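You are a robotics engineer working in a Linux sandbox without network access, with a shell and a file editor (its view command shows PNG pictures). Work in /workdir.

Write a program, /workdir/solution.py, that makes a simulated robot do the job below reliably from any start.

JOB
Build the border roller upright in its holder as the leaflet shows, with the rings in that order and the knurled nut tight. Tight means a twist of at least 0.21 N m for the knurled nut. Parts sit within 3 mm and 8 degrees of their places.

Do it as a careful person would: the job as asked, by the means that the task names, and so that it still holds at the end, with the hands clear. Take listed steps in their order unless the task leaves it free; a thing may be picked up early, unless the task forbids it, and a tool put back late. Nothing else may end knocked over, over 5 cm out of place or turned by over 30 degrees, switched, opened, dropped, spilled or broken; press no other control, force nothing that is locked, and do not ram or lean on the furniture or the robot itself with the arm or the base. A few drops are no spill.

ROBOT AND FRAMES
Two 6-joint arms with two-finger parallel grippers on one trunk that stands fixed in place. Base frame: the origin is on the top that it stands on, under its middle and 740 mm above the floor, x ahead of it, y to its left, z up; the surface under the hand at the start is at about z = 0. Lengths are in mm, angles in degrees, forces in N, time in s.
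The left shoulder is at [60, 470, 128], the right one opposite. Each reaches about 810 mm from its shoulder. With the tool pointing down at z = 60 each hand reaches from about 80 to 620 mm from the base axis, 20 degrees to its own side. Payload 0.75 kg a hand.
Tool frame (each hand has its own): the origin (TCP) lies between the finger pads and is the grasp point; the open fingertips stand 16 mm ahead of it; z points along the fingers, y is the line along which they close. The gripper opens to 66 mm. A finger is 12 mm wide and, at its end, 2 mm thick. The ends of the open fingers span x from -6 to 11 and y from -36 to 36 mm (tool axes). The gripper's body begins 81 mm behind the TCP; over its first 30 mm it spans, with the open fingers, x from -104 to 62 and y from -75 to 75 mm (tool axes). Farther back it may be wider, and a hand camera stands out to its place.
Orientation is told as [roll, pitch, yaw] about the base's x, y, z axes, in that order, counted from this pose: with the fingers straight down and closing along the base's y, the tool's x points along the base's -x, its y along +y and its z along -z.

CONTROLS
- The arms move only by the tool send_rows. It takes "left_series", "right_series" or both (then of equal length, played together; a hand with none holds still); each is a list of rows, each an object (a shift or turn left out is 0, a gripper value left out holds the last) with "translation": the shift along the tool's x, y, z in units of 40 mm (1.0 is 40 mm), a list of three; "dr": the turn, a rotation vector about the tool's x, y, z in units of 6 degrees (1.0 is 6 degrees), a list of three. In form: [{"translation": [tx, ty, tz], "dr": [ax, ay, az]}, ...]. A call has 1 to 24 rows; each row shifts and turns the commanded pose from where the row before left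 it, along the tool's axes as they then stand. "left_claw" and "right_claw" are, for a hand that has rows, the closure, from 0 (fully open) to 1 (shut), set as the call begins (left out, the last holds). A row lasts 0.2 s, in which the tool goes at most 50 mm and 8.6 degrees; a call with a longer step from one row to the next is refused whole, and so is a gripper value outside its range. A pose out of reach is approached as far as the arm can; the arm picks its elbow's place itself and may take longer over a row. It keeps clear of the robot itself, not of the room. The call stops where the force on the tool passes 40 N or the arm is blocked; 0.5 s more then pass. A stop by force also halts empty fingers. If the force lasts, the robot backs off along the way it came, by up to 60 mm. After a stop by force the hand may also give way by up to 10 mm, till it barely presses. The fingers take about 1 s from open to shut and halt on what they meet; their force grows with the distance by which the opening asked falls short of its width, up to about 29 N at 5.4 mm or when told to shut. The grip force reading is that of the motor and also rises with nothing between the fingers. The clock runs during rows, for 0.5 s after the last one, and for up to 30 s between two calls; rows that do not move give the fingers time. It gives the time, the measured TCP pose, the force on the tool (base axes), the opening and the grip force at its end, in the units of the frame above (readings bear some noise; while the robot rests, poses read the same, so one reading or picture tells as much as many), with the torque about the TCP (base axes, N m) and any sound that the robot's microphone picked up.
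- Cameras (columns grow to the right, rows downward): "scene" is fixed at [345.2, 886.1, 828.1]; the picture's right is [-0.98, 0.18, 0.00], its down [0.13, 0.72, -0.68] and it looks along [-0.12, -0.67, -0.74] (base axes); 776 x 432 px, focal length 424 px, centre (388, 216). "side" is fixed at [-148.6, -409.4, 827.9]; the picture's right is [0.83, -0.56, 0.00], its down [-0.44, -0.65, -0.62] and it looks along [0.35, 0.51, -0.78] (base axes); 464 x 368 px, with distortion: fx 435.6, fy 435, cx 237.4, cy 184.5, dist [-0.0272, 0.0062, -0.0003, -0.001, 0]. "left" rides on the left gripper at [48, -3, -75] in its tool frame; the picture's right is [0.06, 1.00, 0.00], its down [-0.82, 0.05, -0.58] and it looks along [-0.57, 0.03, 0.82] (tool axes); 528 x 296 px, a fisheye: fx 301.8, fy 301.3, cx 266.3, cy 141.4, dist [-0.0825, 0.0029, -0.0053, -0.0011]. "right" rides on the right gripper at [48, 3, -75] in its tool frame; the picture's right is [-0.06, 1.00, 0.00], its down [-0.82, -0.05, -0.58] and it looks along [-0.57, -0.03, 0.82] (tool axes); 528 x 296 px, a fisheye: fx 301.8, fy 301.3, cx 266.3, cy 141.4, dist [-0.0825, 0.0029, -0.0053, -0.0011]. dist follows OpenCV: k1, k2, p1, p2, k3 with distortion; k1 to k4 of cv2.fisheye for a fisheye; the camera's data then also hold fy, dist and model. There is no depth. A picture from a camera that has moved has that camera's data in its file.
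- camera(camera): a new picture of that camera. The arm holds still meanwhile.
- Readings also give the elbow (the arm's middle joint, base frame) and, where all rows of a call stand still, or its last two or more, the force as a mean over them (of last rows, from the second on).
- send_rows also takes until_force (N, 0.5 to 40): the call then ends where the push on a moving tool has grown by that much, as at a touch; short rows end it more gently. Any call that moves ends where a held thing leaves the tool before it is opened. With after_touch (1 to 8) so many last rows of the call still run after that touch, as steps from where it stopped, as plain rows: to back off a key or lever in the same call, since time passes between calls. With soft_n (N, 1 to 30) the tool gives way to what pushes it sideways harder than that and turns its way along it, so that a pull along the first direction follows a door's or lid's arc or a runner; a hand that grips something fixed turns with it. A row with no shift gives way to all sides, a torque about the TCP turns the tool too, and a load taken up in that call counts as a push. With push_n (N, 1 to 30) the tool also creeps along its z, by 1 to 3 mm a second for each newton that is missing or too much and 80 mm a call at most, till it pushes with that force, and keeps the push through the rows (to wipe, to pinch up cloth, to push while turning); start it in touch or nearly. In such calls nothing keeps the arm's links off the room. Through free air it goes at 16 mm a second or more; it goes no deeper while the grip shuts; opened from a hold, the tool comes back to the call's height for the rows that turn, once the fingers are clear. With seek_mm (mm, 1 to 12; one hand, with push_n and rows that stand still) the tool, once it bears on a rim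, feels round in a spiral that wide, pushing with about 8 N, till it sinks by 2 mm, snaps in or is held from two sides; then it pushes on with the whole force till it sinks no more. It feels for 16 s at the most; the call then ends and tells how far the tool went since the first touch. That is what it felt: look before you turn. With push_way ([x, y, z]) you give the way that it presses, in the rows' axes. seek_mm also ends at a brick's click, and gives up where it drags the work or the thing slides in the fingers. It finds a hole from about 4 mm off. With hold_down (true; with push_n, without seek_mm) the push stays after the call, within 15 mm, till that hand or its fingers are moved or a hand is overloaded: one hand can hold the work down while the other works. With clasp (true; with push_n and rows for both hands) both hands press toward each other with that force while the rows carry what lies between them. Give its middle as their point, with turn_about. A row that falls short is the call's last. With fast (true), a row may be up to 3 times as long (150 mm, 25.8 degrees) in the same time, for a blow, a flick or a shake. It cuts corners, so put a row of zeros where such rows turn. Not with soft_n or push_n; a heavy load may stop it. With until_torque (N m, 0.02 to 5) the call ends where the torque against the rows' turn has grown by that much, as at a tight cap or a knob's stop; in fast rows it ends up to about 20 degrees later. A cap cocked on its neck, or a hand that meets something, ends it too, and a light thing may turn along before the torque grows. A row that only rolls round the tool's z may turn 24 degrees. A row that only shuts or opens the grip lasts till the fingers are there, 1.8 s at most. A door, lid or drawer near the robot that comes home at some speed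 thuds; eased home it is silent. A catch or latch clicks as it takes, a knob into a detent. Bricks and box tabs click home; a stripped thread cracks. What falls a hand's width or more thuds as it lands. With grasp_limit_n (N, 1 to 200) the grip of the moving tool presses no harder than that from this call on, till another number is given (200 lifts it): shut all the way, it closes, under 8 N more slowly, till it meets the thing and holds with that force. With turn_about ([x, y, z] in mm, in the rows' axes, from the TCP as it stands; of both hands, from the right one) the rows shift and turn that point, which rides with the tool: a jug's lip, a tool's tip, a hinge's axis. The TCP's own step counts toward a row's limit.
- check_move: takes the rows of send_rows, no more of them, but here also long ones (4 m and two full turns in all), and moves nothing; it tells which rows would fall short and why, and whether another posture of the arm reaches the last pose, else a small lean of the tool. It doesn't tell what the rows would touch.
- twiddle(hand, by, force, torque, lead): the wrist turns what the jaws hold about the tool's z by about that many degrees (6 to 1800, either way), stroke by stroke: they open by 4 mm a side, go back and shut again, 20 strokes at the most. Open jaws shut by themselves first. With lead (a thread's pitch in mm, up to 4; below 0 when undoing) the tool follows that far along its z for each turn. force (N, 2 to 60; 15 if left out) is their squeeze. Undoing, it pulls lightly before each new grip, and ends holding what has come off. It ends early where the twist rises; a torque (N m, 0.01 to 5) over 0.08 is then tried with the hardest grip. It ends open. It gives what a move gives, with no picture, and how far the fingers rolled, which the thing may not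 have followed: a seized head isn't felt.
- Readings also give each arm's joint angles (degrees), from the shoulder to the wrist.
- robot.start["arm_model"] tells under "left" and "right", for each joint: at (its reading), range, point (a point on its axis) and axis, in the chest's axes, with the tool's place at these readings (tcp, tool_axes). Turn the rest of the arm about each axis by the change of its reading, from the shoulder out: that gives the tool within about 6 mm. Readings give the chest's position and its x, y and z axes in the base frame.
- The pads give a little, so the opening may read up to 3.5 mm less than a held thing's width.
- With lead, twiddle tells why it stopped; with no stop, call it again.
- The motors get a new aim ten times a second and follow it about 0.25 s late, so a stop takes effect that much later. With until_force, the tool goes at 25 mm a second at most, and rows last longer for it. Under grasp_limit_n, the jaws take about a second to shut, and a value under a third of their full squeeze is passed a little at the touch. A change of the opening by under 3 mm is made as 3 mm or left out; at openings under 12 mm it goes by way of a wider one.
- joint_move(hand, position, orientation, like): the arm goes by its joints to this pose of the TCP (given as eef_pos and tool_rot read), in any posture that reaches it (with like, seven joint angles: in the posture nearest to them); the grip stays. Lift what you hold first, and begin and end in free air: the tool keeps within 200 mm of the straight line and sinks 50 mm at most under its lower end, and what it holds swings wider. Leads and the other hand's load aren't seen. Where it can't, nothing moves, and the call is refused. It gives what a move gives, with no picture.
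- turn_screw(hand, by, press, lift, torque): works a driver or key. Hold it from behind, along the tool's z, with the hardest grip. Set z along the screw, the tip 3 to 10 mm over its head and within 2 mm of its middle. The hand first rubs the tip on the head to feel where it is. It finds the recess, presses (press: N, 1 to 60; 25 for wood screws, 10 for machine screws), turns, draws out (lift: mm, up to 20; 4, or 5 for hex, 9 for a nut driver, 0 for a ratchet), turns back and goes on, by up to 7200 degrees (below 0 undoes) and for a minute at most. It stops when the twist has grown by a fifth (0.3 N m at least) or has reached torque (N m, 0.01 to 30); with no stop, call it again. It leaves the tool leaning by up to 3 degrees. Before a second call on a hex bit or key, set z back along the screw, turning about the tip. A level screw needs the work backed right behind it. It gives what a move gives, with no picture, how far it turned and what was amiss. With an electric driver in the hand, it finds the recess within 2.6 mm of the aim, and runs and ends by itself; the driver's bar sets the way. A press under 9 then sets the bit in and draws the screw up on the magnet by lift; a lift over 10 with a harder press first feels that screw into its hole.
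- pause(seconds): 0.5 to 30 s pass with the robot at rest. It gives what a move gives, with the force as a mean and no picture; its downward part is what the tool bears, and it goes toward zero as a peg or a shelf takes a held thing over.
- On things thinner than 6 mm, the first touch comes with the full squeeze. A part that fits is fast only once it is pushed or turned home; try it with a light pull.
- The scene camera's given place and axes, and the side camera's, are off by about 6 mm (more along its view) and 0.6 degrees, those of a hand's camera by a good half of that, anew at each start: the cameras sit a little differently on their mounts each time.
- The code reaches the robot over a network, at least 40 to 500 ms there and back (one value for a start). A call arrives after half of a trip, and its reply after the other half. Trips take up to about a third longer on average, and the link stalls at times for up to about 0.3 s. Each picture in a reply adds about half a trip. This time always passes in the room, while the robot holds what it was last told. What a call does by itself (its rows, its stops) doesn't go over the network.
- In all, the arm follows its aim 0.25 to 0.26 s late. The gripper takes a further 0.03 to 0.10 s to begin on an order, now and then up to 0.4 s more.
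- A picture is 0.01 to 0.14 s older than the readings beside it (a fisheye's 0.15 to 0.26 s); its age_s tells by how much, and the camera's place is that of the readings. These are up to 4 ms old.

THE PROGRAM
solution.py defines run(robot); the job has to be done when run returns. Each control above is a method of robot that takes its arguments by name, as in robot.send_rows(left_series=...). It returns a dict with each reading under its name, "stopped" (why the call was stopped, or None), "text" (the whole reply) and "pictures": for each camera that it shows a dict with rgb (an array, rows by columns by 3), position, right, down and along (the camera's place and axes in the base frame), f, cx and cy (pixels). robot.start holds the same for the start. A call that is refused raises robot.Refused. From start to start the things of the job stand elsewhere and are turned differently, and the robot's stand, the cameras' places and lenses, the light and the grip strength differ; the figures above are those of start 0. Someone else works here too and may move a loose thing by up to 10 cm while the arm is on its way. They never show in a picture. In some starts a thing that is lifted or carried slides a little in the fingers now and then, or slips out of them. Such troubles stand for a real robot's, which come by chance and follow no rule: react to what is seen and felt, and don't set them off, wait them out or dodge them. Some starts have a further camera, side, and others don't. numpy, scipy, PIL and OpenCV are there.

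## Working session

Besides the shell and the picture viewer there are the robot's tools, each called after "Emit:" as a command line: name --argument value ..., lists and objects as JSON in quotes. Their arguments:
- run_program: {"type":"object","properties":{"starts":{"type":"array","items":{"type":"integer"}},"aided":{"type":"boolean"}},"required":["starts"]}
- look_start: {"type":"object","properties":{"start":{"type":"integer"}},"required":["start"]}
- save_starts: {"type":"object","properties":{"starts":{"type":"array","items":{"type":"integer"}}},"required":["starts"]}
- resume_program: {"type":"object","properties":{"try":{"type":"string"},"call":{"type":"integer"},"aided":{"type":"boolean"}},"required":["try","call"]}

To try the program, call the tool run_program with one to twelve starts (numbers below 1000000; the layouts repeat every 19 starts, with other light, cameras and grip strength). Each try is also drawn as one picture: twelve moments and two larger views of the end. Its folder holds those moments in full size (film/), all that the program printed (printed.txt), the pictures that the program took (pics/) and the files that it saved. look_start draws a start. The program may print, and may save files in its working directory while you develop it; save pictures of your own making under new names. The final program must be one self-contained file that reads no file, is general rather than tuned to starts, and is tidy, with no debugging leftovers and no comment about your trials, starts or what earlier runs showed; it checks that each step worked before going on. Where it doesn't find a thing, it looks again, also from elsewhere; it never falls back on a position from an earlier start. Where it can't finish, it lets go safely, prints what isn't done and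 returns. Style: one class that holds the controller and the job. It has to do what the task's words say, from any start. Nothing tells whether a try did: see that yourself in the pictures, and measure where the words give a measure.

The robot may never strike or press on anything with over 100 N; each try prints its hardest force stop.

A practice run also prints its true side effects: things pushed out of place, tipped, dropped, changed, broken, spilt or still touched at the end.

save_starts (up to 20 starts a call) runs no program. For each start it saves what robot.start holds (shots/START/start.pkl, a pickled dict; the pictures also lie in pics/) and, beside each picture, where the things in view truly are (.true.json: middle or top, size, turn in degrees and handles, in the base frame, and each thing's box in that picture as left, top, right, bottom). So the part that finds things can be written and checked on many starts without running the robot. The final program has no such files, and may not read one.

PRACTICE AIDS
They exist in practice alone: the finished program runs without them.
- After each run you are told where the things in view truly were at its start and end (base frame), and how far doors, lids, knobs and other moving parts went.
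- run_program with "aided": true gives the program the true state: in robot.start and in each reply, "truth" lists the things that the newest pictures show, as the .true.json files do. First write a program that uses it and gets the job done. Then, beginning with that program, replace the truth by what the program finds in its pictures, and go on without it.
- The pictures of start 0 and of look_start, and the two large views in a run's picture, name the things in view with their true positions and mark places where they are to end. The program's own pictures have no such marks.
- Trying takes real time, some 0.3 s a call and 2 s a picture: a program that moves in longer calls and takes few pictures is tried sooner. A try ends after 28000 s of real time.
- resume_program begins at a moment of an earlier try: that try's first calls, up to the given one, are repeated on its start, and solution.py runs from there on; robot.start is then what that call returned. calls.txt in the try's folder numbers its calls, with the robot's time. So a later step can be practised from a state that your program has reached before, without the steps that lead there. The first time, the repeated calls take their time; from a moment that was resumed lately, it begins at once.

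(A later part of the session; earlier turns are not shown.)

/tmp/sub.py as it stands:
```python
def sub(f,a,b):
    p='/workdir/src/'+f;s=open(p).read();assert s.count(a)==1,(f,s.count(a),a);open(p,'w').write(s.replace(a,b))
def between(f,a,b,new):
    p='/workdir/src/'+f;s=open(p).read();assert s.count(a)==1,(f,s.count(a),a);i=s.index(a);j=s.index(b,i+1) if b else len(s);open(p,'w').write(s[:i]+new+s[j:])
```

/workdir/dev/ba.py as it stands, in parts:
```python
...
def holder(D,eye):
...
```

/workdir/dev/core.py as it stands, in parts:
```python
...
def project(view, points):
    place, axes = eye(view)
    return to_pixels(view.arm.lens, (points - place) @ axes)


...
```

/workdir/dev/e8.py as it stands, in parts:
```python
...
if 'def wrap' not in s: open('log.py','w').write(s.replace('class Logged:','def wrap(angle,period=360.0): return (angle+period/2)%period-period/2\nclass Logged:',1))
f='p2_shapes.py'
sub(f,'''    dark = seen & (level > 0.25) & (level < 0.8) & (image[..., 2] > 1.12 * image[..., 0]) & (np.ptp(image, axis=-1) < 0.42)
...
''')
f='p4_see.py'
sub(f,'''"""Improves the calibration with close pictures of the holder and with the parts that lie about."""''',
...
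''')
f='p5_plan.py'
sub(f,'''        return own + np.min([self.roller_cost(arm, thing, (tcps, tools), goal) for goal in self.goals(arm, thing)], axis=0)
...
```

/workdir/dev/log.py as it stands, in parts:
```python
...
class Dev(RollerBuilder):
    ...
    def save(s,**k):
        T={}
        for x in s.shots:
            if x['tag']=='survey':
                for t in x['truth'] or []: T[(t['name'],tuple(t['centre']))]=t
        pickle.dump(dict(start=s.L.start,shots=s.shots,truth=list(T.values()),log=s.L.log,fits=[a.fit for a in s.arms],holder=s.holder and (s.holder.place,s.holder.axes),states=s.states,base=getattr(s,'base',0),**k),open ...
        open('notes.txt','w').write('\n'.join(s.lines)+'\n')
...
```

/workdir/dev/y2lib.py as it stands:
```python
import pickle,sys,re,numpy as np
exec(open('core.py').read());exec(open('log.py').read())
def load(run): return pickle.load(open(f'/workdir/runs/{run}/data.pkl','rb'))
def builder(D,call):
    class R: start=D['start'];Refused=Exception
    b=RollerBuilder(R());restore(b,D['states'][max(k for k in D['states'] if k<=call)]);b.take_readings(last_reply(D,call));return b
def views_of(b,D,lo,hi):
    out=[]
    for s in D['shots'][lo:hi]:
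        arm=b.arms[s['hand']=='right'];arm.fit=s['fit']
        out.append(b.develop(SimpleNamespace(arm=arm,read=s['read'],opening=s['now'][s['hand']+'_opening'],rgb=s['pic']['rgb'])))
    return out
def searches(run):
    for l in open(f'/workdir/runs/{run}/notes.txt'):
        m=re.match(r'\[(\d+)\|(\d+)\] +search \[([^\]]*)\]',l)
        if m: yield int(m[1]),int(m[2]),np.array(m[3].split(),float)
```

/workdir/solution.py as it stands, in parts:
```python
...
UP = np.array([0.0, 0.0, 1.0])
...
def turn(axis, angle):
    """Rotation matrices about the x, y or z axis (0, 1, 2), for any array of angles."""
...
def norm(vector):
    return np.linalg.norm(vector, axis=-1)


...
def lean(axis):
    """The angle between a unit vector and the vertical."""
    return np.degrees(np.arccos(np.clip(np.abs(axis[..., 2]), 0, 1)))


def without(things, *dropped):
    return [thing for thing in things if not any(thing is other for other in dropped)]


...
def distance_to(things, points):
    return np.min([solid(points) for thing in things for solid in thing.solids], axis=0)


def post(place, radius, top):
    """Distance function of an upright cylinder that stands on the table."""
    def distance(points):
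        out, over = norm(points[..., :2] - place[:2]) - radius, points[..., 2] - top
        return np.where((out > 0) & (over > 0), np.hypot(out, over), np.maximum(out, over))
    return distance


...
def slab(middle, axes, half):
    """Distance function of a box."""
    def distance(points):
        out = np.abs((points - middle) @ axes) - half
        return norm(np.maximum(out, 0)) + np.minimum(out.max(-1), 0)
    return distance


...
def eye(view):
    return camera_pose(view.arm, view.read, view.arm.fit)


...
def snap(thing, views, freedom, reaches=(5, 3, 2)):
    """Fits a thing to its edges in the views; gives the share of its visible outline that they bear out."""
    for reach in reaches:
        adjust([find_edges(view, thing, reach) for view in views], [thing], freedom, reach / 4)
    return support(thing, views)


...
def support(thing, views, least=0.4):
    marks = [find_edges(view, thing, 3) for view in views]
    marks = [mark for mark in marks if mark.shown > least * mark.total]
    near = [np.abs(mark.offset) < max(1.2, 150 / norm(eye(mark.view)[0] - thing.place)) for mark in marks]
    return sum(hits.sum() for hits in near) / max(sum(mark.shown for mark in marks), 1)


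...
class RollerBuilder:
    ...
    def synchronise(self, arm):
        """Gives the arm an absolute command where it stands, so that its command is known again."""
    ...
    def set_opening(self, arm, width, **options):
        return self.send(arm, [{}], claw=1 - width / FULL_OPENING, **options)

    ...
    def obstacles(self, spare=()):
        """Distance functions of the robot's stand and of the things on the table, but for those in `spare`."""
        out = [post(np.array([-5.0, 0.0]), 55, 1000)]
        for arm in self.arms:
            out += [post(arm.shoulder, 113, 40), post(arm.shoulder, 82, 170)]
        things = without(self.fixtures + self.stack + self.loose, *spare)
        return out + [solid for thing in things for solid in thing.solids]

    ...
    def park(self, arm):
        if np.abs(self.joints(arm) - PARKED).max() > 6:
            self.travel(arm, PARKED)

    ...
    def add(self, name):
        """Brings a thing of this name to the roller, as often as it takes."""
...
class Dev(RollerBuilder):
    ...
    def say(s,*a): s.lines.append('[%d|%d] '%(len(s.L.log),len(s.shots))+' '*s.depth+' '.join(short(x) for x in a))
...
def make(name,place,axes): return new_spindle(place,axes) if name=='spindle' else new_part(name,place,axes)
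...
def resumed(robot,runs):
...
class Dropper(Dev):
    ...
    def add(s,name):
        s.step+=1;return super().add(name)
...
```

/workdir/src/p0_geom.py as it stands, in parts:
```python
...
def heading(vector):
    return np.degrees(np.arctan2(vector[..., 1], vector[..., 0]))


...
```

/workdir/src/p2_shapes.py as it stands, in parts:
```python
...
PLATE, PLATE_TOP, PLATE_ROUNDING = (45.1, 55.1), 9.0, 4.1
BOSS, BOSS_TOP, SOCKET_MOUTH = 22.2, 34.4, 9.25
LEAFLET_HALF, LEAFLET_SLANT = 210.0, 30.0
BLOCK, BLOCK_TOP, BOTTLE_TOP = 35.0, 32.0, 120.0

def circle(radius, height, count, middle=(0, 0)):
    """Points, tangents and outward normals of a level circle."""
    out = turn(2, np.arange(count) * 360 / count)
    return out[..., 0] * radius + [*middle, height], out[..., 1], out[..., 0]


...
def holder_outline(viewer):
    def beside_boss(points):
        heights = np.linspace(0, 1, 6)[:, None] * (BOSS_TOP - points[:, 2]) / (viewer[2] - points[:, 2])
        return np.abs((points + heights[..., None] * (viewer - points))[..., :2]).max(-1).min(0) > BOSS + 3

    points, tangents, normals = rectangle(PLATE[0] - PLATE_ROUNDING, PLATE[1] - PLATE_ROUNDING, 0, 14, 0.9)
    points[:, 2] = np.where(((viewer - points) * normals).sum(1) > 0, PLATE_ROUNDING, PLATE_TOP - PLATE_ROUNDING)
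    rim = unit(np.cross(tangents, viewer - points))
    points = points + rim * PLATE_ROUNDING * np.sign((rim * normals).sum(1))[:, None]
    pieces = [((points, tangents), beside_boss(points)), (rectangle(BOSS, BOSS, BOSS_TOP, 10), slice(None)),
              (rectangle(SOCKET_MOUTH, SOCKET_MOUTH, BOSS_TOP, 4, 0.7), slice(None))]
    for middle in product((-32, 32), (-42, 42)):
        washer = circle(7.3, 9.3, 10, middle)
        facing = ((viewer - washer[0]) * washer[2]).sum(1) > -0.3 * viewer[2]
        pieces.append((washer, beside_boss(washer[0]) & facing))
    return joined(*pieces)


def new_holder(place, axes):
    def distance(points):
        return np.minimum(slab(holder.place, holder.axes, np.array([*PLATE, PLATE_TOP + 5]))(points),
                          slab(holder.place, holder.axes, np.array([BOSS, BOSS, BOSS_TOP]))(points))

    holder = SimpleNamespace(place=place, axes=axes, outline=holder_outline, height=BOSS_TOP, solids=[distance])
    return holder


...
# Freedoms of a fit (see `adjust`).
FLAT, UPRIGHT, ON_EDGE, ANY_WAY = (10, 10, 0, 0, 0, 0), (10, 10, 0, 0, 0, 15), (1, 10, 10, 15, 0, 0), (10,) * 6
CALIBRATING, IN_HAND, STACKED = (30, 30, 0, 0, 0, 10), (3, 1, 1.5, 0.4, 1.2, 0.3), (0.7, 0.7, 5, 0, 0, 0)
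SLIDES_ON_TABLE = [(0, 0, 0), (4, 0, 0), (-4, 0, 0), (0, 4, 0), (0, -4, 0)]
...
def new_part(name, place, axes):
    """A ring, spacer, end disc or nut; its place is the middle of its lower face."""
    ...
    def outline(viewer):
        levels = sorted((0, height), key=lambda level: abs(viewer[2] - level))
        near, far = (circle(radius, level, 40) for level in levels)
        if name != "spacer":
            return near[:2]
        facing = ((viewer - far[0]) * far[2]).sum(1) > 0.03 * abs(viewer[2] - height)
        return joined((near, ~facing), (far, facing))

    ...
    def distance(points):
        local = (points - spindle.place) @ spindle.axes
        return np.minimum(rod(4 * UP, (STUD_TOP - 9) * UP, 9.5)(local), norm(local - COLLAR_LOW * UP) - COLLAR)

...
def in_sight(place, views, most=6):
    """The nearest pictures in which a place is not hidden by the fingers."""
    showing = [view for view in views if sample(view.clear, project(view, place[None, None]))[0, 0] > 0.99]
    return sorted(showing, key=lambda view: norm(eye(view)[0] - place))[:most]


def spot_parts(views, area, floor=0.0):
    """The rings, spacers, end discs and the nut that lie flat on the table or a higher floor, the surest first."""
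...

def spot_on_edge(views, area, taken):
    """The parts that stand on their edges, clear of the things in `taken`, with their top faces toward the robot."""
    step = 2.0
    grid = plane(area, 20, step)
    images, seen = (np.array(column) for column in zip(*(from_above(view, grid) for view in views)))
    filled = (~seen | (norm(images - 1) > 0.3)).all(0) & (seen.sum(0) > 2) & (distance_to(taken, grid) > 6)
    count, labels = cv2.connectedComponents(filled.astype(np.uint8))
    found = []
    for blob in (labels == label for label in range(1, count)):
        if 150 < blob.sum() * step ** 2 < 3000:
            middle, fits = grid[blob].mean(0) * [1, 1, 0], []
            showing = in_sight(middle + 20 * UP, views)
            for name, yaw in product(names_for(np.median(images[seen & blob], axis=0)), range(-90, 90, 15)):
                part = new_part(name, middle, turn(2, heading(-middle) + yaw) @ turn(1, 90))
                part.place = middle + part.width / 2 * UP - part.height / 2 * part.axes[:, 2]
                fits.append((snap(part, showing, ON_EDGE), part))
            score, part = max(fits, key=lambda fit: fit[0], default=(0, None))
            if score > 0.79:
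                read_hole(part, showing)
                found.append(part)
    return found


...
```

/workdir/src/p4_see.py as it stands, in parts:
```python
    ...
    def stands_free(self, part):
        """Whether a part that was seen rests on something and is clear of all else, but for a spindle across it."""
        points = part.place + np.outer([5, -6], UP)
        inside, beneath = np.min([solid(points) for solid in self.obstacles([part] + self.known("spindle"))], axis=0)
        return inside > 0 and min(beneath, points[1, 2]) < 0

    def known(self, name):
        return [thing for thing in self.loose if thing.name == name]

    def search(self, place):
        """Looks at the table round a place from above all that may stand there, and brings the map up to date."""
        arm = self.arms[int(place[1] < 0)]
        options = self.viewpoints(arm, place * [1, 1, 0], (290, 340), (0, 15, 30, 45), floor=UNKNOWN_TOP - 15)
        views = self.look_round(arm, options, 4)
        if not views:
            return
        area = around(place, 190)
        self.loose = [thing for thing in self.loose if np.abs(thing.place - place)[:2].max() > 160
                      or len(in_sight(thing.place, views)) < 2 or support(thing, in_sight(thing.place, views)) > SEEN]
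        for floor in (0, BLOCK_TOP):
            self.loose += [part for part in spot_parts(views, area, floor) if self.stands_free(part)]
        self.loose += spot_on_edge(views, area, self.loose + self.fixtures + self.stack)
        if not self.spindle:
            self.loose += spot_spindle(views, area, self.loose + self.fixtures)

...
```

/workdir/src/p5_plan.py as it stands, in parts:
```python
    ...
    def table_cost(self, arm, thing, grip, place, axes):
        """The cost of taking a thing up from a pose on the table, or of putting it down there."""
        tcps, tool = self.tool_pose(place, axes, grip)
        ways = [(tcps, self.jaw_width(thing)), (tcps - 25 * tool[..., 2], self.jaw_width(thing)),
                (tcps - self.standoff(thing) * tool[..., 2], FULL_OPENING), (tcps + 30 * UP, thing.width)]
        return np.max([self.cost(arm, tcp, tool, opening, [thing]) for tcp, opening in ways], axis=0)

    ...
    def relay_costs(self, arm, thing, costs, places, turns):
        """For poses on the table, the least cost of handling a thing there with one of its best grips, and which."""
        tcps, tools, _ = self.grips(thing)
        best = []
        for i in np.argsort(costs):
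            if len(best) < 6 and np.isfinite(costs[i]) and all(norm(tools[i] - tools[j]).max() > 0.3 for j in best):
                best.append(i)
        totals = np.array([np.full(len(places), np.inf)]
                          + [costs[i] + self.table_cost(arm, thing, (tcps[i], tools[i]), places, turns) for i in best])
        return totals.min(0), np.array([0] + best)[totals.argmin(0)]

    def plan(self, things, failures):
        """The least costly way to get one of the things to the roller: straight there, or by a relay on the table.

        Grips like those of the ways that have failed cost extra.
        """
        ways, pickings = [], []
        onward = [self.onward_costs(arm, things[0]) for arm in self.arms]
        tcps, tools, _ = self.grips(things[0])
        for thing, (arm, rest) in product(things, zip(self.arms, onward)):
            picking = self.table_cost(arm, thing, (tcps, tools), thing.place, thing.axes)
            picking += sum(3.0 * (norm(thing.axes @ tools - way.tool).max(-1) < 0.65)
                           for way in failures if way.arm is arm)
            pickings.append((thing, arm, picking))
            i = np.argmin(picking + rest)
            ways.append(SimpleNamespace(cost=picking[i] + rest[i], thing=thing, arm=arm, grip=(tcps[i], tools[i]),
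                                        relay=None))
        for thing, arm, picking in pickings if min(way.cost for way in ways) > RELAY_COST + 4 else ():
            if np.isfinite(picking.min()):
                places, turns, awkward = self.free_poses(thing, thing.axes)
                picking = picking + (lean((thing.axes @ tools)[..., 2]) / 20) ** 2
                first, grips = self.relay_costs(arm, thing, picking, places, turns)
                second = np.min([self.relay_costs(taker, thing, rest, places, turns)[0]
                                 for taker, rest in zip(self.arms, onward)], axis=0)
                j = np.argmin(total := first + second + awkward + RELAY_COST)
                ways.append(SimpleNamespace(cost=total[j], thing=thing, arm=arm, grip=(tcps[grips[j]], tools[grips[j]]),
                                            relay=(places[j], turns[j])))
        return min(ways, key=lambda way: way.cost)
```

```bash
cd /workdir; cp -r src src_v8; cd dev; cat > e9.py <<'E'
from sub import *
f='p2_shapes.py'
sub(f,'''BOSS, BOSS_TOP, SOCKET_MOUTH = 22.2, 34.4, 9.25
''','''BOSS, BOSS_TOP, SOCKET_MOUTH = 22.2, 34.4, 9.25
SCREW = np.array([32.0, 42.0])  # one of the four that hold the plate down
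''')
sub(f,'''    for middle in product((-32, 32), (-42, 42)):
''','''    for middle in product(*np.outer(SCREW, (-1, 1))):
''')
sub(f,'''    def distance(points):
        return np.minimum(slab(holder.place, holder.axes, np.array([*PLATE, PLATE_TOP + 5]))(points),
                          slab(holder.place, holder.axes, np.array([BOSS, BOSS, BOSS_TOP]))(points))

''','''    def distance(points):
        local = np.abs((points - holder.place) @ holder.axes)
        return np.min([solid(local) for solid in pieces], axis=0)

    pieces = [slab(0, np.eye(3), half) for half in ((*PLATE, PLATE_TOP - 2), (BOSS, BOSS, BOSS_TOP))]
    pieces.append(post(SCREW, 8, PLATE_TOP + 4))
''')
sub(f,'''FLAT, UPRIGHT, ON_EDGE, ANY_WAY = (10, 10, 0, 0, 0, 0), (10, 10, 0, 0, 0, 15), (1, 10, 10, 15, 0, 0), (10,) * 6
''','''FLAT, UPRIGHT, ANY_WAY = (10, 10, 0, 0, 0, 0), (10, 10, 0, 0, 0, 15), (10,) * 6
ON_EDGE, LEANING = (0.3, 10, 10, 15, 0, 0), (10, 10, 10, 15, 15, 0)
''')
sub(f,'''def spot_on_edge(views, area, taken):''','''def fit_leaning(part, views):
    """The part lying as it was found, or leaning on something if the pictures bear that out far better."""
    showing = in_sight(part.place, views)
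    fits = [(support(part, showing) + 0.15, part)]
    if fits[0][0] < 1 and len(showing) > 2:
        for axes in turn(2, np.arange(0, 360, 60)) @ turn(1, 22):
            leaning = new_part(part.name, part.place + 10 * UP - part.height * (axes[:, 2] - UP), axes)
            fits.append((snap(leaning, showing, LEANING, (6, 4, 2.5)), leaning))
    return max(fits, key=lambda fit: fit[0] if fit[0] > 0.8 else 0)[1]


def spot_on_edge(views, area, taken):''')
sub(f,'''(distance_to(taken, grid) > 6)''','''(distance_to(taken, grid - 7 * UP) > 6)''')
f='p4_see.py'
sub(f,'''        points = part.place + np.outer([5, -6], UP)
        inside, beneath = np.min([solid(points) for solid in self.obstacles([part] + self.known("spindle"))], axis=0)
        return inside > 0 and min(beneath, points[1, 2]) < 0
''','''        points = part.place + np.outer([5, -6], part.axes[:, 2])
        inside, beneath = np.min([solid(points) for solid in self.obstacles([part] + self.known("spindle"))], axis=0)
        lowest = part.place[2] - part.width / 2 * norm(part.axes[:2, 2])
        return inside > 0 and lowest > -6 and (beneath < 0 or lowest < 6)
''')
sub(f,'''        for floor in (0, BLOCK_TOP):
            self.loose += [part for part in spot_parts(views, area, floor) if self.stands_free(part)]
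''','''        for floor in (0, PLATE_TOP, BLOCK_TOP):
            self.loose += filter(self.stands_free, [fit_leaning(part, views) for part in spot_parts(views, area, floor)])
''')
f='p5_plan.py'
between(f,'''        best = []
        for i in np.argsort(costs):''','''    def plan(''','''        best, totals = [], [np.full(len(places), np.inf)]
        for i in np.argsort(costs):
            if len(best) < 6 and np.isfinite(costs[i]) and all(norm(tools[i] - tools[j]).max() > 0.3 for j in best):
                total = costs[i] + self.table_cost(arm, thing, (tcps[i], tools[i]), places, turns)
                if np.isfinite(total).any():
                    best.append(i)
                    totals.append(total)
        return np.min(totals, axis=0), np.array([0] + best)[np.argmin(totals, axis=0)]

''')
E
python3 e9.py; python3 build.py; awk 'length>120' ../solution.py
cat > y3.py <<'E'
exec(open('y2lib.py').read())
# replays each search of a run offline: what is added, and the plan for the wanted part
run=sys.argv[1];D=load(run);n=0
for call,shot,place in searches(run):
    b=builder(D,call);V=views_of(b,D,shot-4,shot);S=D['shots'][shot-1]
    b.loose=[make(*t) for t in S['things']];old=list(b.loose)
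    b.look_round=lambda *a:V;t0=time.time();b.search(place);t1=time.time()
    new=without(b.loose,*old);gone=without(old,*b.loose)
    print(run,call,S['tag'],'%.0fs'%(t1-t0),'new',[(t.name,t.place+t.axes[:,2]*t.height/2,int(lean(t.axes[:,2]))) for t in new],'gone',[t.name for t in gone],end=' ')
    for t in new:
        if t.name==S['tag']:
            w=b.plan([t],[]);print('PLAN %.1f'%w.cost,w.arm.name,'relay',w.relay and w.relay[0],'%.0fs'%(time.time()-t1),end='')
    print(flush=True);n+=1
    if n>=int(sys.argv[2]): break
E
ls -d ../runs/031* ../runs/027* ../runs/029_start6[01358] | xargs -n1 basename | xargs -P2 -I{} sh -c 'OMP_NUM_THREADS=1 python3 y3.py {} 4 > /tmp/y3_{}.txt 2>&1'; cat /tmp/y3_*.txt | sed 's/array//g' | cut -c1-210
```

```text
1749 lines
            self.loose += filter(self.stands_free, [fit_leaning(part, views) for part in spot_parts(views, area, floor)])
027_start54 198 end disc 1s new [('spacer', ([223.1, 136.1,  14. ]), 0)] gone [] 
027_start54 262 blue ring 2s new [('blue ring', ([ 353.8, -120.9,   25.2]), 90)] gone [] PLAN 10.1 left relay [110.  80.   0.] 4s
027_start54 387 spacer 1s new [('spacer', ([342.5, 181.6,  37. ]), 0)] gone [] PLAN 8.9 left relay None 0s
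027_start54 522 end disc 5s new [] gone ['spacer'] 
027_start55 236 blue ring 1s new [('spacer', ([345.2, -88.8,  14. ]), 0), ('spacer', ([359.5, 239.8,  14. ]), 0), ('blue ring', ([205.3, 134.3,  25.3]), 90)] gone [] PLAN 7.3 right relay None 0s
027_start55 495 end disc 1s new [('end disc', ([ 353.1, -214.4,    5. ]), 0), ('nut', ([ 523.3, -285.1,   15. ]), 0)] gone [] PLAN 3.2 right relay None 0s
027_start55 564 nut 2s new [] gone [] 
027_start55 579 nut 2s new [] gone [] 
027_start56 299 red ring 2s new [('red ring', ([406., -89.,  25.]), 90)] gone [] PLAN 6.7 left relay None 0s
027_start56 313 red ring 2s new [('spacer', ([ 259.7, -150.3,   14. ]), 0)] gone ['end disc'] 
027_start56 326 red ring 3s new [] gone ['spacer'] 
027_start56 341 red ring 1s new [('spacer', ([339.8, -18.2,  14. ]), 0)] gone [] 
027_start57 249 spacer 2s new [('spacer', ([162. , 245.6,  19.2]), 90)] gone [] PLAN 8.1 left relay None 0s
027_start57 315 red ring 3s new [('red ring', ([320.6, -33.6,  25.3]), 90)] gone [] PLAN 10.6 left relay None 3s
027_start57 352 red ring 3s new [('red ring', ([330.2, -47.5,  25.2]), 90)] gone [] PLAN 6.6 left relay None 0s
027_start57 391 red ring 2s new [('spacer', ([508.1, -54.3,  14. ]), 0), ('red ring', ([342.3, -25.4,  24.9]), 90)] gone [] PLAN 6.7 left relay None 0s
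027_start58 276 red ring 3s new [('yellow ring', ([ 391. , -107.6,    8. ]), 0), ('end disc', ([ 259.8, -144.1,    5. ]), 0), ('red ring', ([415.7, -54.3,   8. ]), 0)] gone ['yellow ring'] PLAN 1.7 right relay 
027_start58 294 red ring 4s new [('red ring', ([412.3, -57.1,   8. ]), 0), ('yellow ring', ([ 387.4, -110.7,    8. ]), 0), ('nut', ([ 332.1, -215.6,   15. ]), 0)] gone ['yellow ring', 'end disc', 'nut'] PLAN 1.
027_start58 335 red ring 2s new [('red ring', ([153.2, -77.3,   8. ]), 0), ('end disc', ([ 254. , -146.6,   10.9]), 5)] gone [] PLAN 0.2 left relay None 1s
027_start67 205 end disc 2s new [('end disc', ([ 139.2, -173.2,   25.6]), 90)] gone [] PLAN 6.6 left relay None 0s
027_start67 432 spacer 2s new [('spacer', ([ 291.5, -146.6,   18.7]), 90)] gone [] PLAN 14.5 left relay [190.   0.   0.] 4s
027_start67 530 green ring 2s new [('green ring', ([395.4, 159.7,  40. ]), 0)] gone [] PLAN 4.8 left relay None 0s
029_start60 218 blue ring 3s new [('blue ring', ([189.6, 284.3,   8. ]), 0), ('spacer', ([ 93. , 127.4,  14. ]), 0)] gone [] PLAN 0.3 left relay None 0s
029_start61 288 red ring 1s new [('red ring', ([ 447.4, -137.8,    8. ]), 0), ('nut', ([ 533.4, -292.6,   15. ]), 0)] gone [] PLAN 0.9 right relay None 0s
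029_start61 463 end disc 1s new [('end disc', ([ 135.4, -114.9,    5. ]), 0)] gone [] PLAN 3.3 right relay None 0s
029_start63 356 spacer 2s new [] gone [] 
029_start63 369 spacer 3s new [('spacer', ([ 303.2, -160.2,    5. ]), 0), ('spacer', ([ 305.5, -161.1,   14. ]), 0)] gone [] PLAN 5.9 right relay None 0sPLAN 4.7 right relay None 1s
029_start65 421 spacer 3s new [('spacer', ([283.9, 107.5,   5. ]), 0)] gone [] PLAN 3.2 left relay None 0s
029_start68 489 nut 2s new [('nut', ([188.4,   0.3,   6. ]), 0)] gone [] PLAN 3.2 left relay None 1s
029_start68 521 nut 2s new [('nut', ([188.5,  -3.2,   6. ]), 0)] gone [] PLAN 3.2 left relay None 1s
029_start68 551 nut 2s new [('nut', ([186.9,  -3. ,   6. ]), 0)] gone [] PLAN 3.2 left relay None 1s
029_start68 567 nut 1s new [('nut', ([187.4,  -8.4,  15. ]), 0)] gone [] PLAN 5.1 left relay None 1s
031_start48 204 end disc 3s new [('end disc', ([266.5, -56.8,  10.3]), 11)] gone [] PLAN 0.7 right relay None 0s
031_start48 296 spacer 3s new [('spacer', ([ 391.1, -107.6,    5. ]), 0), ('end disc', ([267.2, -57.2,  10. ]), 11)] gone [] PLAN 1.3 right relay None 0s
031_start48 545 nut 2s new [] gone [] 
031_start48 560 nut 2s new [] gone [] 
031_start49 225 blue ring 2s new [('blue ring', ([302. , 204.2,   8. ]), 0)] gone [] PLAN 0.2 left relay None 0s
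031_start49 302 red ring 3s new [('red ring', ([145.6, -39.7,   8. ]), 0)] gone [] PLAN 0.2 left relay None 0s
031_start49 428 spacer 2s new [('spacer', ([256.6, 288.2,  37. ]), 0)] gone [] PLAN 9.9 left relay None 1s
031_start49 518 end disc 1s new [('end disc', ([126.3,  17.7,   5. ]), 0)] gone [] PLAN 3.0 left relay None 0s
031_start50 182 spindle 5s new [] gone ['spindle'] 
031_start50 196 spindle 8s new [] gone [] 
031_start50 211 spindle 4s new [('nut', ([ 345. , -167.1,   15. ]), 0)] gone [] 
031_start50 224 spindle 6s new [('spindle', ([336.4, -43.9,  33.3]), 81)] gone [] PLAN 8.1 right relay None 0s
031_start51 227 blue ring 2s new [('blue ring', ([229.6, 357.7,   8. ]), 0)] gone [] PLAN 0.7 left relay None 0s
031_start51 291 spacer 2s new [('spacer', ([439.6, 333.6,   5. ]), 0)] gone [] PLAN 0.6 left relay None 0s
031_start51 309 spacer 2s new [('spacer', ([220.7, -60.1,   5. ]), 0)] gone [] PLAN 0.6 left relay None 0s
031_start51 401 spacer 5s new [('spacer', ([487.3, 300.4,   5. ]), 0)] gone [] PLAN 2.1 left relay None 0s
031_start52 292 spacer 1s new [('spacer', ([ 394.4, -167.6,    5. ]), 0)] gone [] PLAN 0.6 right relay None 0s
031_start52 415 yellow ring 3s new [('yellow ring', ([ 310.9, -357.8,   14.9]), 15), ('nut', ([ 341.8, -368.3,   13.8]), 21)] gone [] PLAN 0.6 right relay None 0s
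031_start52 433 yellow ring 1s new [('yellow ring', ([ 311.1, -357.6,   15.3]), 15)] gone [] PLAN 0.6 right relay None 0s
031_start52 502 spacer 1s new [('spacer', ([183.4, 214.6,   5. ]), 0)] gone [] PLAN 3.7 left relay None 0s
031_start53 204 end disc 1s new [('end disc', ([140.6, -38.8,   5. ]), 0)] gone [] PLAN 0.6 left relay None 0s
031_start53 264 blue ring 1s new [('blue ring', ([190.1, 349.2,   8. ]), 0)] gone [] PLAN 1.1 left relay None 0s
031_start53 445 yellow ring 2s new [('yellow ring', ([215.7, 174.1,  19.2]), 29), ('nut', ([265.1, -92.1,  15. ]), 0)] gone [] PLAN 0.8 left relay None 0s
031_start53 462 yellow ring 2s new [('yellow ring', ([215.9, 173.8,  19.6]), 29)] gone [] PLAN 0.8 left relay None 0s
```

```bash
cd /workdir/dev; cat > e10.py <<'E'
from sub import *
f='p4_see.py'
between(f,'''        points = part.place + np.outer([5, -6], part.axes[:, 2])''','''    def known(''','''        inside, beneath = part.place + np.outer([5, -6], part.axes[:, 2])
        lowest = part.place[2] - part.width / 2 * norm(part.axes[:2, 2])
        return (all(solid(inside) > 0 for solid in self.obstacles([part] + self.known("spindle")))
                and (abs(lowest) < 6 or distance_to(self.fixtures, beneath) < 0))

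''')
sub(f,'''            self.loose += filter(self.stands_free, [fit_leaning(part, views) for part in spot_parts(views, area, floor)])
''','''            parts = [fit_leaning(part, views) for part in spot_parts(views, area, floor) if self.stands_free(part)]
            self.loose += [part for part in parts if self.stands_free(part)]
''')
sub('p2_shapes.py','ON_EDGE, LEANING = (0.3,','ON_EDGE, LEANING = (1,')
E
python3 e10.py; python3 build.py
cat > y4.py <<'E'
exec(open('y2lib.py').read())
from PIL import Image
rows=[]
for run,want,c in (('031_start48',545,[324.7,-143.9,15.5]),('027_start55',564,None)):
    D=load(run);call,shot,place=[s for s in searches(run) if s[0]==want][0]
    b=builder(D,call);V=views_of(b,D,shot-4,shot)
    T=[t for s in D['shots'][shot-4:shot] for t in s['truth'] if 'nut' in t['name']][0];print(T['centre'],T['tilt'],T['yaw'],b.holder.place)
    h=np.array([180+50*round((b.holder.place[0]-180)/50),50*round(b.holder.place[1]/50),0])
    c=np.array(T['centre'])-h+b.holder.place;fits=[]
    for yaw in range(-90,90,15):
        p=new_part('nut',c,turn(2,heading(-c)+yaw)@turn(1,90));p.place=c*[1,1,0]+15.5*UP-6*p.axes[:,2]
        fits.append((snap(p,V,ON_EDGE),p))
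    print([round(f[0],2) for f in fits]);s,p=max(fits,key=lambda f:f[0]);print(p.place+6*p.axes[:,2],c)
    row=[]
    for v in V:
        u=project(v,c[None])[0].astype(int);im=cv2.getRectSubPix(v.rgb,(60,60),(float(u[0]),float(u[1])));im=cv2.resize(im,None,fx=4,fy=4,interpolation=cv2.INTER_CUBIC)
        pts=p.outline((eye(v)[0]-p.place)@p.axes)[0]@p.axes.T+p.place
        for q in (project(v,pts)-u+29.5)*4+1.5: cv2.circle(im,tuple(int(x) for x in q),1,(0,0,255),-1)
        row.append(im)
    rows.append(np.hstack(row))
Image.fromarray(np.vstack(rows)).save('/tmp/edge.png')
E
python3 y4.py
```

```text
1750 lines
[329.0, -147.0, 16.0] 90 142.0 [325.7   3.1   0. ]
[np.float64(0.81), np.float64(0.48), np.float64(0.42), np.float64(0.36), np.float64(0.46), np.float64(0.48), np.float64(0.51), np.float64(0.54), np.float64(0.54), np.float64(0.55), np.float64(0.82), np.float64(0.82)]
[ 325.  -145.2   20.2] [ 324.7 -143.9   16. ]
[394.0, -207.0, 16.0] 90 9.0 [333.5  -0.3   0. ]
[np.float64(0.51), np.float64(0.79), np.float64(0.79), np.float64(0.79), np.float64(0.79), np.float64(0.49), np.float64(0.43), np.float64(0.52), np.float64(0.45), np.float64(0.51), np.float64(0.5), np.float64(0.52)]
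[ 396.7 -208.6   18.5] [ 397.5 -207.3   16. ]
```

View /tmp/edge.png

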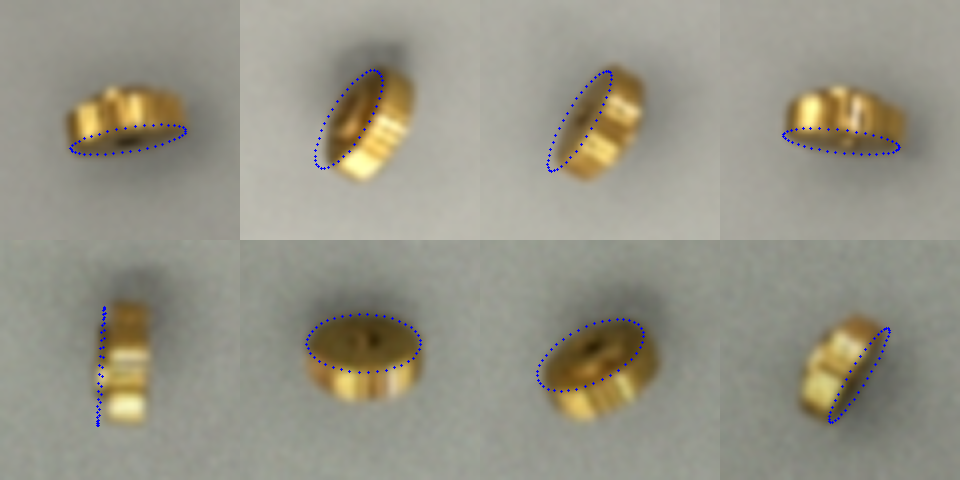

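```bash
cd /workdir/dev; python3 - <<'E'
from sub import *
sub('p2_shapes.py','''            if score > 0.79:
''','''            if part and score > (0.7 if part.name == "nut" else 0.79):
''')
E
python3 build.py; awk 'length>120' ../solution.py
ls -d ../runs/031* ../runs/027* ../runs/029_start6[01358] | xargs -n1 basename | xargs -P2 -I{} sh -c 'OMP_NUM_THREADS=1 python3 y3.py {} 4 > /tmp/y3_{}.txt 2>&1'; cat /tmp/y3_*.txt | sed 's/array//g; s/_start/_/; s/ relay None//; s/  */ /g; s/ gone \[\]//; s/[()]//g' | grep -v "new \[\] *$" | cut -c1-170
```

```text
1750 lines
027_54 262 blue ring 2s new ['blue ring', [ 354.1, -120.5, 26.4], 90] PLAN 10.1 left relay [110. 80. 0.] 4s
027_54 387 spacer 1s new ['spacer', [342.5, 181.6, 37. ], 0] PLAN 8.9 left 0s
027_54 522 end disc 5s new [] gone ['spacer'] 
027_55 236 blue ring 1s new ['blue ring', [205.3, 134.3, 25.3], 90] PLAN 7.3 right 0s
027_55 495 end disc 1s new ['end disc', [ 353.1, -214.4, 5. ], 0] PLAN 3.2 right 0s
027_55 564 nut 2s new ['nut', [ 396.7, -208.6, 18.5], 90] PLAN inf left 3s
027_56 299 red ring 1s new ['red ring', [406. , -89. , 25.1], 90] PLAN 6.7 left 0s
027_56 313 red ring 1s new [] gone ['end disc'] 
027_56 326 red ring 3s new [] gone ['spacer'] 
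027_57 249 spacer 2s new ['spacer', [162. , 245.6, 19.3], 90] PLAN 8.1 left 0s
027_57 315 red ring 3s new ['red ring', [320.6, -33.6, 25.5], 90] PLAN 10.5 left 3s
027_57 352 red ring 3s new ['red ring', [330.2, -47.5, 25.3], 90] PLAN 6.6 left 0s
027_57 391 red ring 2s new ['red ring', [342.3, -25.3, 24.5], 90] PLAN 6.8 left 0s
027_58 276 red ring 2s new ['yellow ring', [ 391. , -107.6, 8. ], 0, 'end disc', [ 259.8, -144.1, 5. ], 0, 'red ring', [415.7, -54.3, 8. ], 0] gone ['yellow ring'] PLAN 1
027_58 294 red ring 3s new ['red ring', [412.3, -57.1, 8. ], 0, 'yellow ring', [ 387.4, -110.7, 8. ], 0] gone ['yellow ring', 'end disc', 'nut'] PLAN 1.7 right 0s
027_58 335 red ring 1s new ['red ring', [153.2, -77.3, 8. ], 0] PLAN 0.2 left 1s
027_67 205 end disc 2s new ['end disc', [ 139.2, -173.2, 25.8], 90] PLAN 6.6 left 0s
027_67 432 spacer 2s new ['spacer', [ 291.6, -146.6, 18.5], 90] PLAN 14.6 right relay [190. -40. 0.] 4s
027_67 530 green ring 2s new ['green ring', [395.4, 159.7, 40. ], 0] PLAN 4.8 left 0s
029_60 218 blue ring 3s new ['blue ring', [189.6, 284.3, 8. ], 0] PLAN 0.3 left 0s
029_61 288 red ring 1s new ['red ring', [ 447.4, -137.8, 8. ], 0] PLAN 0.9 right 0s
029_61 463 end disc 1s new ['end disc', [ 135.4, -114.9, 5. ], 0] PLAN 3.3 right 0s
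029_63 369 spacer 2s new ['spacer', [ 303.2, -160.2, 5. ], 0] PLAN 3.1 right 0s
029_65 421 spacer 3s new ['spacer', [283.9, 107.5, 5. ], 0] PLAN 3.2 left 0s
029_68 489 nut 2s new ['nut', [188.4, 0.3, 6. ], 0] PLAN 3.2 left 1s
029_68 521 nut 2s new ['nut', [188.5, -3.2, 6. ], 0] PLAN 3.2 left 1s
029_68 551 nut 2s new ['nut', [186.9, -3. , 6. ], 0] PLAN 3.2 left 1s
031_48 204 end disc 2s new ['end disc', [266.5, -56.8, 10.3], 11] PLAN 0.7 right 0s
031_48 296 spacer 2s new ['spacer', [ 391.1, -107.6, 5. ], 0] PLAN 1.3 right 0s
031_48 545 nut 2s new ['nut', [ 325. , -145.3, 20.3], 90] PLAN 15.6 right relay [190. -40. 0.] 4s
031_49 225 blue ring 2s new ['blue ring', [302. , 204.2, 8. ], 0] PLAN 0.2 left 0s
031_49 302 red ring 2s new ['red ring', [145.6, -39.7, 8. ], 0] PLAN 0.2 left 0s
031_49 428 spacer 2s new ['spacer', [256.6, 288.2, 37. ], 0] PLAN 9.9 left 1s
031_49 518 end disc 1s new ['end disc', [126.3, 17.7, 5. ], 0] PLAN 3.0 left 0s
031_50 182 spindle 4s new [] gone ['spindle'] 
031_50 224 spindle 6s new ['spindle', [336.4, -43.9, 33.3], 81] PLAN 8.1 right 0s
031_51 227 blue ring 1s new ['blue ring', [229.6, 357.7, 8. ], 0] PLAN 0.7 left 0s
031_51 291 spacer 2s new ['spacer', [439.6, 333.6, 5. ], 0] PLAN 0.6 left 0s
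031_51 309 spacer 1s new ['spacer', [220.7, -60.1, 5. ], 0] PLAN 0.6 left 0s
031_51 401 spacer 5s new ['spacer', [487.3, 300.4, 5. ], 0] PLAN 2.1 left 0s
031_52 292 spacer 1s new ['spacer', [ 394.4, -167.6, 5. ], 0] PLAN 0.6 right 0s
031_52 415 yellow ring 3s new ['yellow ring', [ 310.9, -357.8, 14.9], 15] PLAN 0.6 right 0s
031_52 433 yellow ring 1s new ['yellow ring', [ 311.1, -357.6, 15.3], 15] PLAN 0.6 right 0s
031_52 502 spacer 1s new ['spacer', [183.4, 214.6, 5. ], 0] PLAN 3.7 left 0s
031_53 204 end disc 1s new ['end disc', [140.6, -38.8, 5. ], 0] PLAN 0.6 left 0s
031_53 264 blue ring 1s new ['blue ring', [190.1, 349.2, 8. ], 0] PLAN 1.1 left 0s
031_53 445 yellow ring 2s new ['yellow ring', [215.7, 174.1, 19.2], 29] PLAN 0.8 left 0s
031_53 462 yellow ring 1s new ['yellow ring', [215.9, 173.8, 19.6], 29] PLAN 0.8 left 0s
```

```bash
cd /workdir/dev; python3 - <<'E'
from sub import *
sub('p4_see.py','''        self.loose += spot_on_edge(views, area, self.loose + self.fixtures + self.stack)
''','''        for part in spot_on_edge(views, area, self.loose + self.fixtures + self.stack):
            turned_over = new_part(part.name, part.place + part.height * part.axes[:, 2], part.axes @ turn(0, 180))
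            self.loose.append(min(part, turned_over, key=lambda either: self.plan([either], []).cost))
''')
E
python3 build.py; awk 'length>120' ../solution.py
for r in 027_start55 027_start54 027_start57 031_start48; do echo $r; done | xargs -P2 -I{} sh -c 'OMP_NUM_THREADS=1 python3 y3.py {} 4 > /tmp/y5_{}.txt 2>&1'; cat /tmp/y5_*.txt | sed 's/array//g; s/_start/_/; s/ relay None//; s/  */ /g; s/ gone \[\]//; s/[()]//g' | grep " 90\]" | cut -c1-170
cat > t12.py <<'E'
def run(robot):
    b=resumed(robot,[('031_start48',529),('031_start53',402)]);t0=time.time()
    D=pickle.load(open('/workdir/runs/031_start%d/data.pkl'%(48 if b.base<600 and b.base>500 else 53),'rb'))
    name='nut' if b.base>500 else 'yellow ring';b.tag=name
    steps=['nut'] if b.base>500 else ['yellow ring']
    try:
        b.loose=[t for t in b.loose if t.name!=name]
        for a in b.arms:
            a.held=None;a.aim=a.read;b.synchronise(a);b.set_opening(a,66)
        b.search(np.array([334,-132.,0]) if b.base>500 else np.array([248,50.,0]))
        for s in steps: b.add(s)
    except Exception: b.say(traceback.format_exc());print('CRASH')
    for a in b.arms: b.park(a)
    b.say('real',time.time()-t0,'cpu',time.process_time());b.save()
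E
python3 build.py t12.py
```

```text
1752 lines
027_54 262 blue ring 6s new ['blue ring', [ 354.1, -120.5, 26.4], 90] PLAN 7.1 right 0s
027_55 236 blue ring 2s new ['blue ring', [205.3, 134.3, 25.3], 90] PLAN 6.6 left 0s
027_55 564 nut 9s new ['nut', [ 396.7, -208.6, 18.5], 90] PLAN 13.6 right relay [190. -40. 0.] 5s
027_57 249 spacer 3s new ['spacer', [162. , 245.6, 19.3], 90] PLAN 8.1 left 0s
027_57 315 red ring 9s new ['red ring', [320.6, -33.6, 25.5], 90] PLAN 9.9 right relay [150. 120. 0.] 3s
027_57 352 red ring 5s new ['red ring', [330.2, -47.5, 25.3], 90] PLAN 6.6 left 0s
027_57 391 red ring 4s new ['red ring', [342.3, -25.3, 24.5], 90] PLAN 6.8 left 0s
031_48 545 nut 9s new ['nut', [ 325. , -145.3, 20.3], 90] PLAN 15.6 right relay [190. -40. 0.] 4s
1867 lines
```

Emit:
resume_program --try "031_start48" --call 529 --aided true

```text
start 48: the program ran to its end; ended at 1421 s after 311 calls; force stops 0; side effects: none; picture: runs/032_start48/film.png
truly, at the start (base frame, mm): spindle middle [544.0, 226.0, 79.0], turned 119.0 degrees; end disc middle [461.0, -341.0, 5.0], turned -123.0 degrees; dot ring middle [250.0, 300.0, 8.0], turned 91.0 degrees; spacer middle [403.0, -54.0, 5.0], turned 88.0 degrees; diamond ring middle [323.0, -155.0, 8.0], turned 157.0 degrees; spacer middle [407.0, -153.0, 5.0], turned 39.0 degrees; bar ring middle [246.0, 76.0, 8.0], turned 174.0 degrees; spacer middle [378.0, 300.0, 5.0], turned -125.0 degrees; cross ring middle [175.0, 171.0, 8.0], turned 157.0 degrees; end disc middle [199.0, -68.0, 5.0], turned -50.0 degrees; knurled nut middle [287.0, -260.0, 6.0], turned -42.0 degrees; spindle block middle [410.0, 150.0, 16.0], turned -90.0 degrees; leaflet middle [630.0, -71.0, 133.0], turned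 -83.0 degrees
truly, at the end (base frame, mm): spindle middle [330.0, 0.0, 89.0], turned 90.0 degrees; end disc middle [330.0, 0.0, 45.0], turned -1.0 degrees; dot ring middle [330.0, 0.0, 58.0], turned 179.0 degrees; spacer middle [330.0, 1.0, 122.0], turned -2.0 degrees; diamond ring middle [330.0, 0.0, 83.0], turned 89.0 degrees; spacer middle [330.0, 0.0, 71.0], turned 89.0 degrees; bar ring middle [330.0, 0.0, 109.0], turned -92.0 degrees; spacer middle [330.0, 1.0, 96.0], turned 88.0 degrees; cross ring middle [330.0, 0.0, 135.0], turned 87.0 degrees; end disc middle [330.0, 1.0, 148.0], turned -92.0 degrees; knurled nut middle [330.0, 0.0, 159.0], turned -144.0 degrees
```

Emit:
resume_program --try "031_start53" --call 402 --aided true

```text
start 53: the program ran to its end; ended at 957 s after 47 calls; force stops 0; side effects: none; picture: runs/033_start53/film.png
truly, at the start (base frame, mm): spindle middle [343.0, -85.0, 79.0], turned 5.0 degrees; end disc middle [139.0, -38.0, 5.0], turned 13.0 degrees; dot ring middle [268.0, 329.0, 8.0], turned -163.0 degrees; spacer middle [348.0, -146.0, 5.0], turned 56.0 degrees; diamond ring middle [172.0, -235.0, 8.0], turned 65.0 degrees; spacer middle [146.0, 278.0, 5.0], turned -153.0 degrees; bar ring middle [339.0, 68.0, 8.0], turned -90.0 degrees; spacer middle [199.0, 476.0, 5.0], turned -99.0 degrees; cross ring middle [184.0, 171.0, 8.0], turned -119.0 degrees; end disc middle [325.0, -300.0, 5.0], turned -3.0 degrees; knurled nut middle [268.0, -94.0, 6.0], turned 88.0 degrees; leaflet middle [520.0, -27.0, 133.0], turned -96.0 degrees; spindle block middle [310.0, 200.0, 16.0], turned -90.0 degrees; sealed dye bottle middle [600.0, -350.0, 55.0], turned -93.0 degrees
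truly, at the end (base frame, mm): spindle middle [230.0, 50.0, 89.0], turned 0.0 degrees; end disc middle [230.0, 50.0, 45.0], turned 0.0 degrees; dot ring middle [230.0, 50.0, 58.0], turned -90.0 degrees; spacer middle [230.0, 50.0, 97.0], turned -180.0 degrees; diamond ring middle [230.0, 50.0, 84.0], turned 1.0 degrees; spacer middle [230.0, 50.0, 71.0], turned -179.0 degrees; bar ring middle [230.0, 50.0, 110.0], turned 0.0 degrees; spacer middle [199.0, 476.0, 5.0], turned -99.0 degrees; cross ring middle [183.0, 171.0, 8.0], turned -117.0 degrees; end disc middle [325.0, -300.0, 5.0], turned -3.0 degrees; knurled nut middle [268.0, -94.0, 6.0], turned 88.0 degrees; spindle block middle [310.0, 199.0, 16.0], turned -90.0 degrees; striped fabric bolt middle [570.0, 550.0, 25.0], turned 2.0 degrees; sealed dye bottle middle [588.0, -415.0, 55.0], turned -92.0 degrees; sealed dye bottle middle [588.0, -545.0, 55.0], turned -99.0 degrees
```

```bash
cd /workdir; grep -vE "settle|twist|locate_stud|regrip True" runs/032_start48/notes.txt | cut -c1-190 | head -60; echo; grep -vE "settle|twist" runs/033_start53/notes.txt | cut -c1-170 | head -14
```

```text
[18|4]  plan [ 329.2 -140.8   20.8] 15.28 4.5s right lean 45.47 relay [190. -40.   0.]
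[18|4]  plan [ 321.7 -150.1   20.8] inf 2.6s
[18|4] search [ 334. -132.    0.] (nut)
[18|4] ===== nut
[18|4]  plan [ 329.2 -140.8   20.8] 15.28 4.6s right lean 45.47 relay [190. -40.   0.]
[23|5]   confirm True 0.90 [-1.4  1.1 -1.8] TRUE-EST [ 0.7  0.4 -3. ] dyaw 1 tilt 90/90.0
[27|5]   lower 1 z 27.41 [-1.4 -0.2 -0.4] F [-4.1 -6.6  3.5]
[32|6]   measure_held True 0.86 30.60 moved [ 2.4 -1.4 -0.1] tilt [-30.4  -0.3 -26. ] TRUE-EST [ 0.8 -0.5 -3.6] dyaw 1 tilt 90/89.3
[32|6]  pick True
[37|6]   lower 2 z 16.04 [0.2 1.5 2. ] F [-1.3 -0.1 10. ]
[41|6]  set_down True
[41|6]  plan [190. -40.   0.] 3.29 1.0s left lean 0.00 relay None
[47|7]   confirm True 0.97 [3. 4. 0.] TRUE-EST [-0.3  2.1  0. ] dyaw 10 tilt 0/0.0
[50|7]   lower 1 z 17.50 [1.2 0.1 0.4] F [ 0.5 -1.4  5.3]
[55|8]   measure_held True 1.00 30.80 moved [-0.8  3.4  0.1] tilt [ 0.1  0.4 99.4] TRUE-EST [-0.5  2.5  0.7] dyaw 20 tilt 0/0.7
[55|8]  pick True
[59|9]     measure_held True 0.92 30.80 moved [ 0.2 -0.3  0.3] tilt [ 0.3 -0.2 -0. ] TRUE-EST [-0.3 -1.1  1.6] dyaw 20 tilt 1/1.0
[60|9]    hover True [ 60.4  42.6  32.2   0.3 104.4 150.6]
[68|9]    creep 8 0.49 [ 0.2 -0.9  0.5] F [  8.5 -14.9  12.1]
[70|10]    measure_held True 0.84 30.80 moved [ 0.2  0.  -0.5] tilt [ 0.3 -0.4 -0. ] TRUE-EST [-0.5 -0.1  1.1] dyaw 19 tilt 1/0.2
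[70|10]   start_nut True [-0.6  0.8 -6.1]
[79|10]    stroke (0.06,False)
[93|10]    stroke (0.06,False)
[107|10]    stroke (0.05,False)
[121|10]    stroke (0.07,False)
[138|10]    stroke (0.04,False)
[152|10]    stroke (0.03,False)
[166|10]    stroke (0.04,False)
[187|10]     !! send_rows stopped in row 2 (left hand): the held thing left the tool; the commanded pose is now the measured one stopped in row 2 (left hand): the held thing left the tool; t
[187|10]    stroke (0.20,True)
[229|10]    stroke (0.14,True)
[246|10]    stroke (0.13,True)
[267|10]    stroke (0.20,True)
[283|10]    stroke (0.22,True)
[301|10]    stroke (0.25,True)
[301|10]   tighten (7,0.25)
[308|11]    height_over_stack 0.28 views 1 TRUE-EST [-0.   0.4 -1.3] dyaw 36 tilt 0/0.0
[308|11]   check_stack True
[308|11]  screw_on True
[311|11] real 741.79 cpu 17.35

[18|4] search [248.  50.   0.] (end disc,nut,green ring,spacer,yellow ring)
[18|4] ===== yellow ring
[18|4]  plan [211.8 173.8  12.5] 0.79 0.4s left lean 29.57 relay None
[22|5]   confirm True 1.00 [ 0.2  0.2 -0.1] TRUE-EST [1.3 0.4 0.6] dyaw 2 tilt 149/29.6
[25|5]   lower 1 z 30.59 [-0.2  0.3 -0.2] F [ 2.2 -0.9  5.1]
[30|6]   measure_held True 0.82 48.10 moved [-0.4 -0.1 -0.7] tilt [ -1.9   0.4 178.5] TRUE-EST [1.  0.3 0.8] dyaw -0 tilt 149/30.4
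[30|6]  pick True
[33|7]    measure_held True 0.83 48.10 moved [ 1.5 -0.3 -1.6] tilt [-0.  -3.3  0.7] TRUE-EST [-1.9 -0.5 -1.3] dyaw 1 tilt 179/3.3
[34|7]   hover True [  70.3   17.9   73.5   -4.2   87.9 -100.2]
[35|7]    lower 1 z 173.84 [ 0.  -0.7 -0. ] F [ 0.3 -0.9  4.3]
[36|7]    lower 1 z 159.84 [1.  0.1 0.8] F [ 0.6 -1.2  4.3]
[37|7]    lower 1 z 149.84 [ 0.7 -0.2  0.8] F [1.1 0.1 4.7]
[37|7]   lowest_reach 102.00
[40|7]   lower 3 z 117.84 [ 1.1 -0.8  1. ] F [ 1.9 -0.8 10.3]
```

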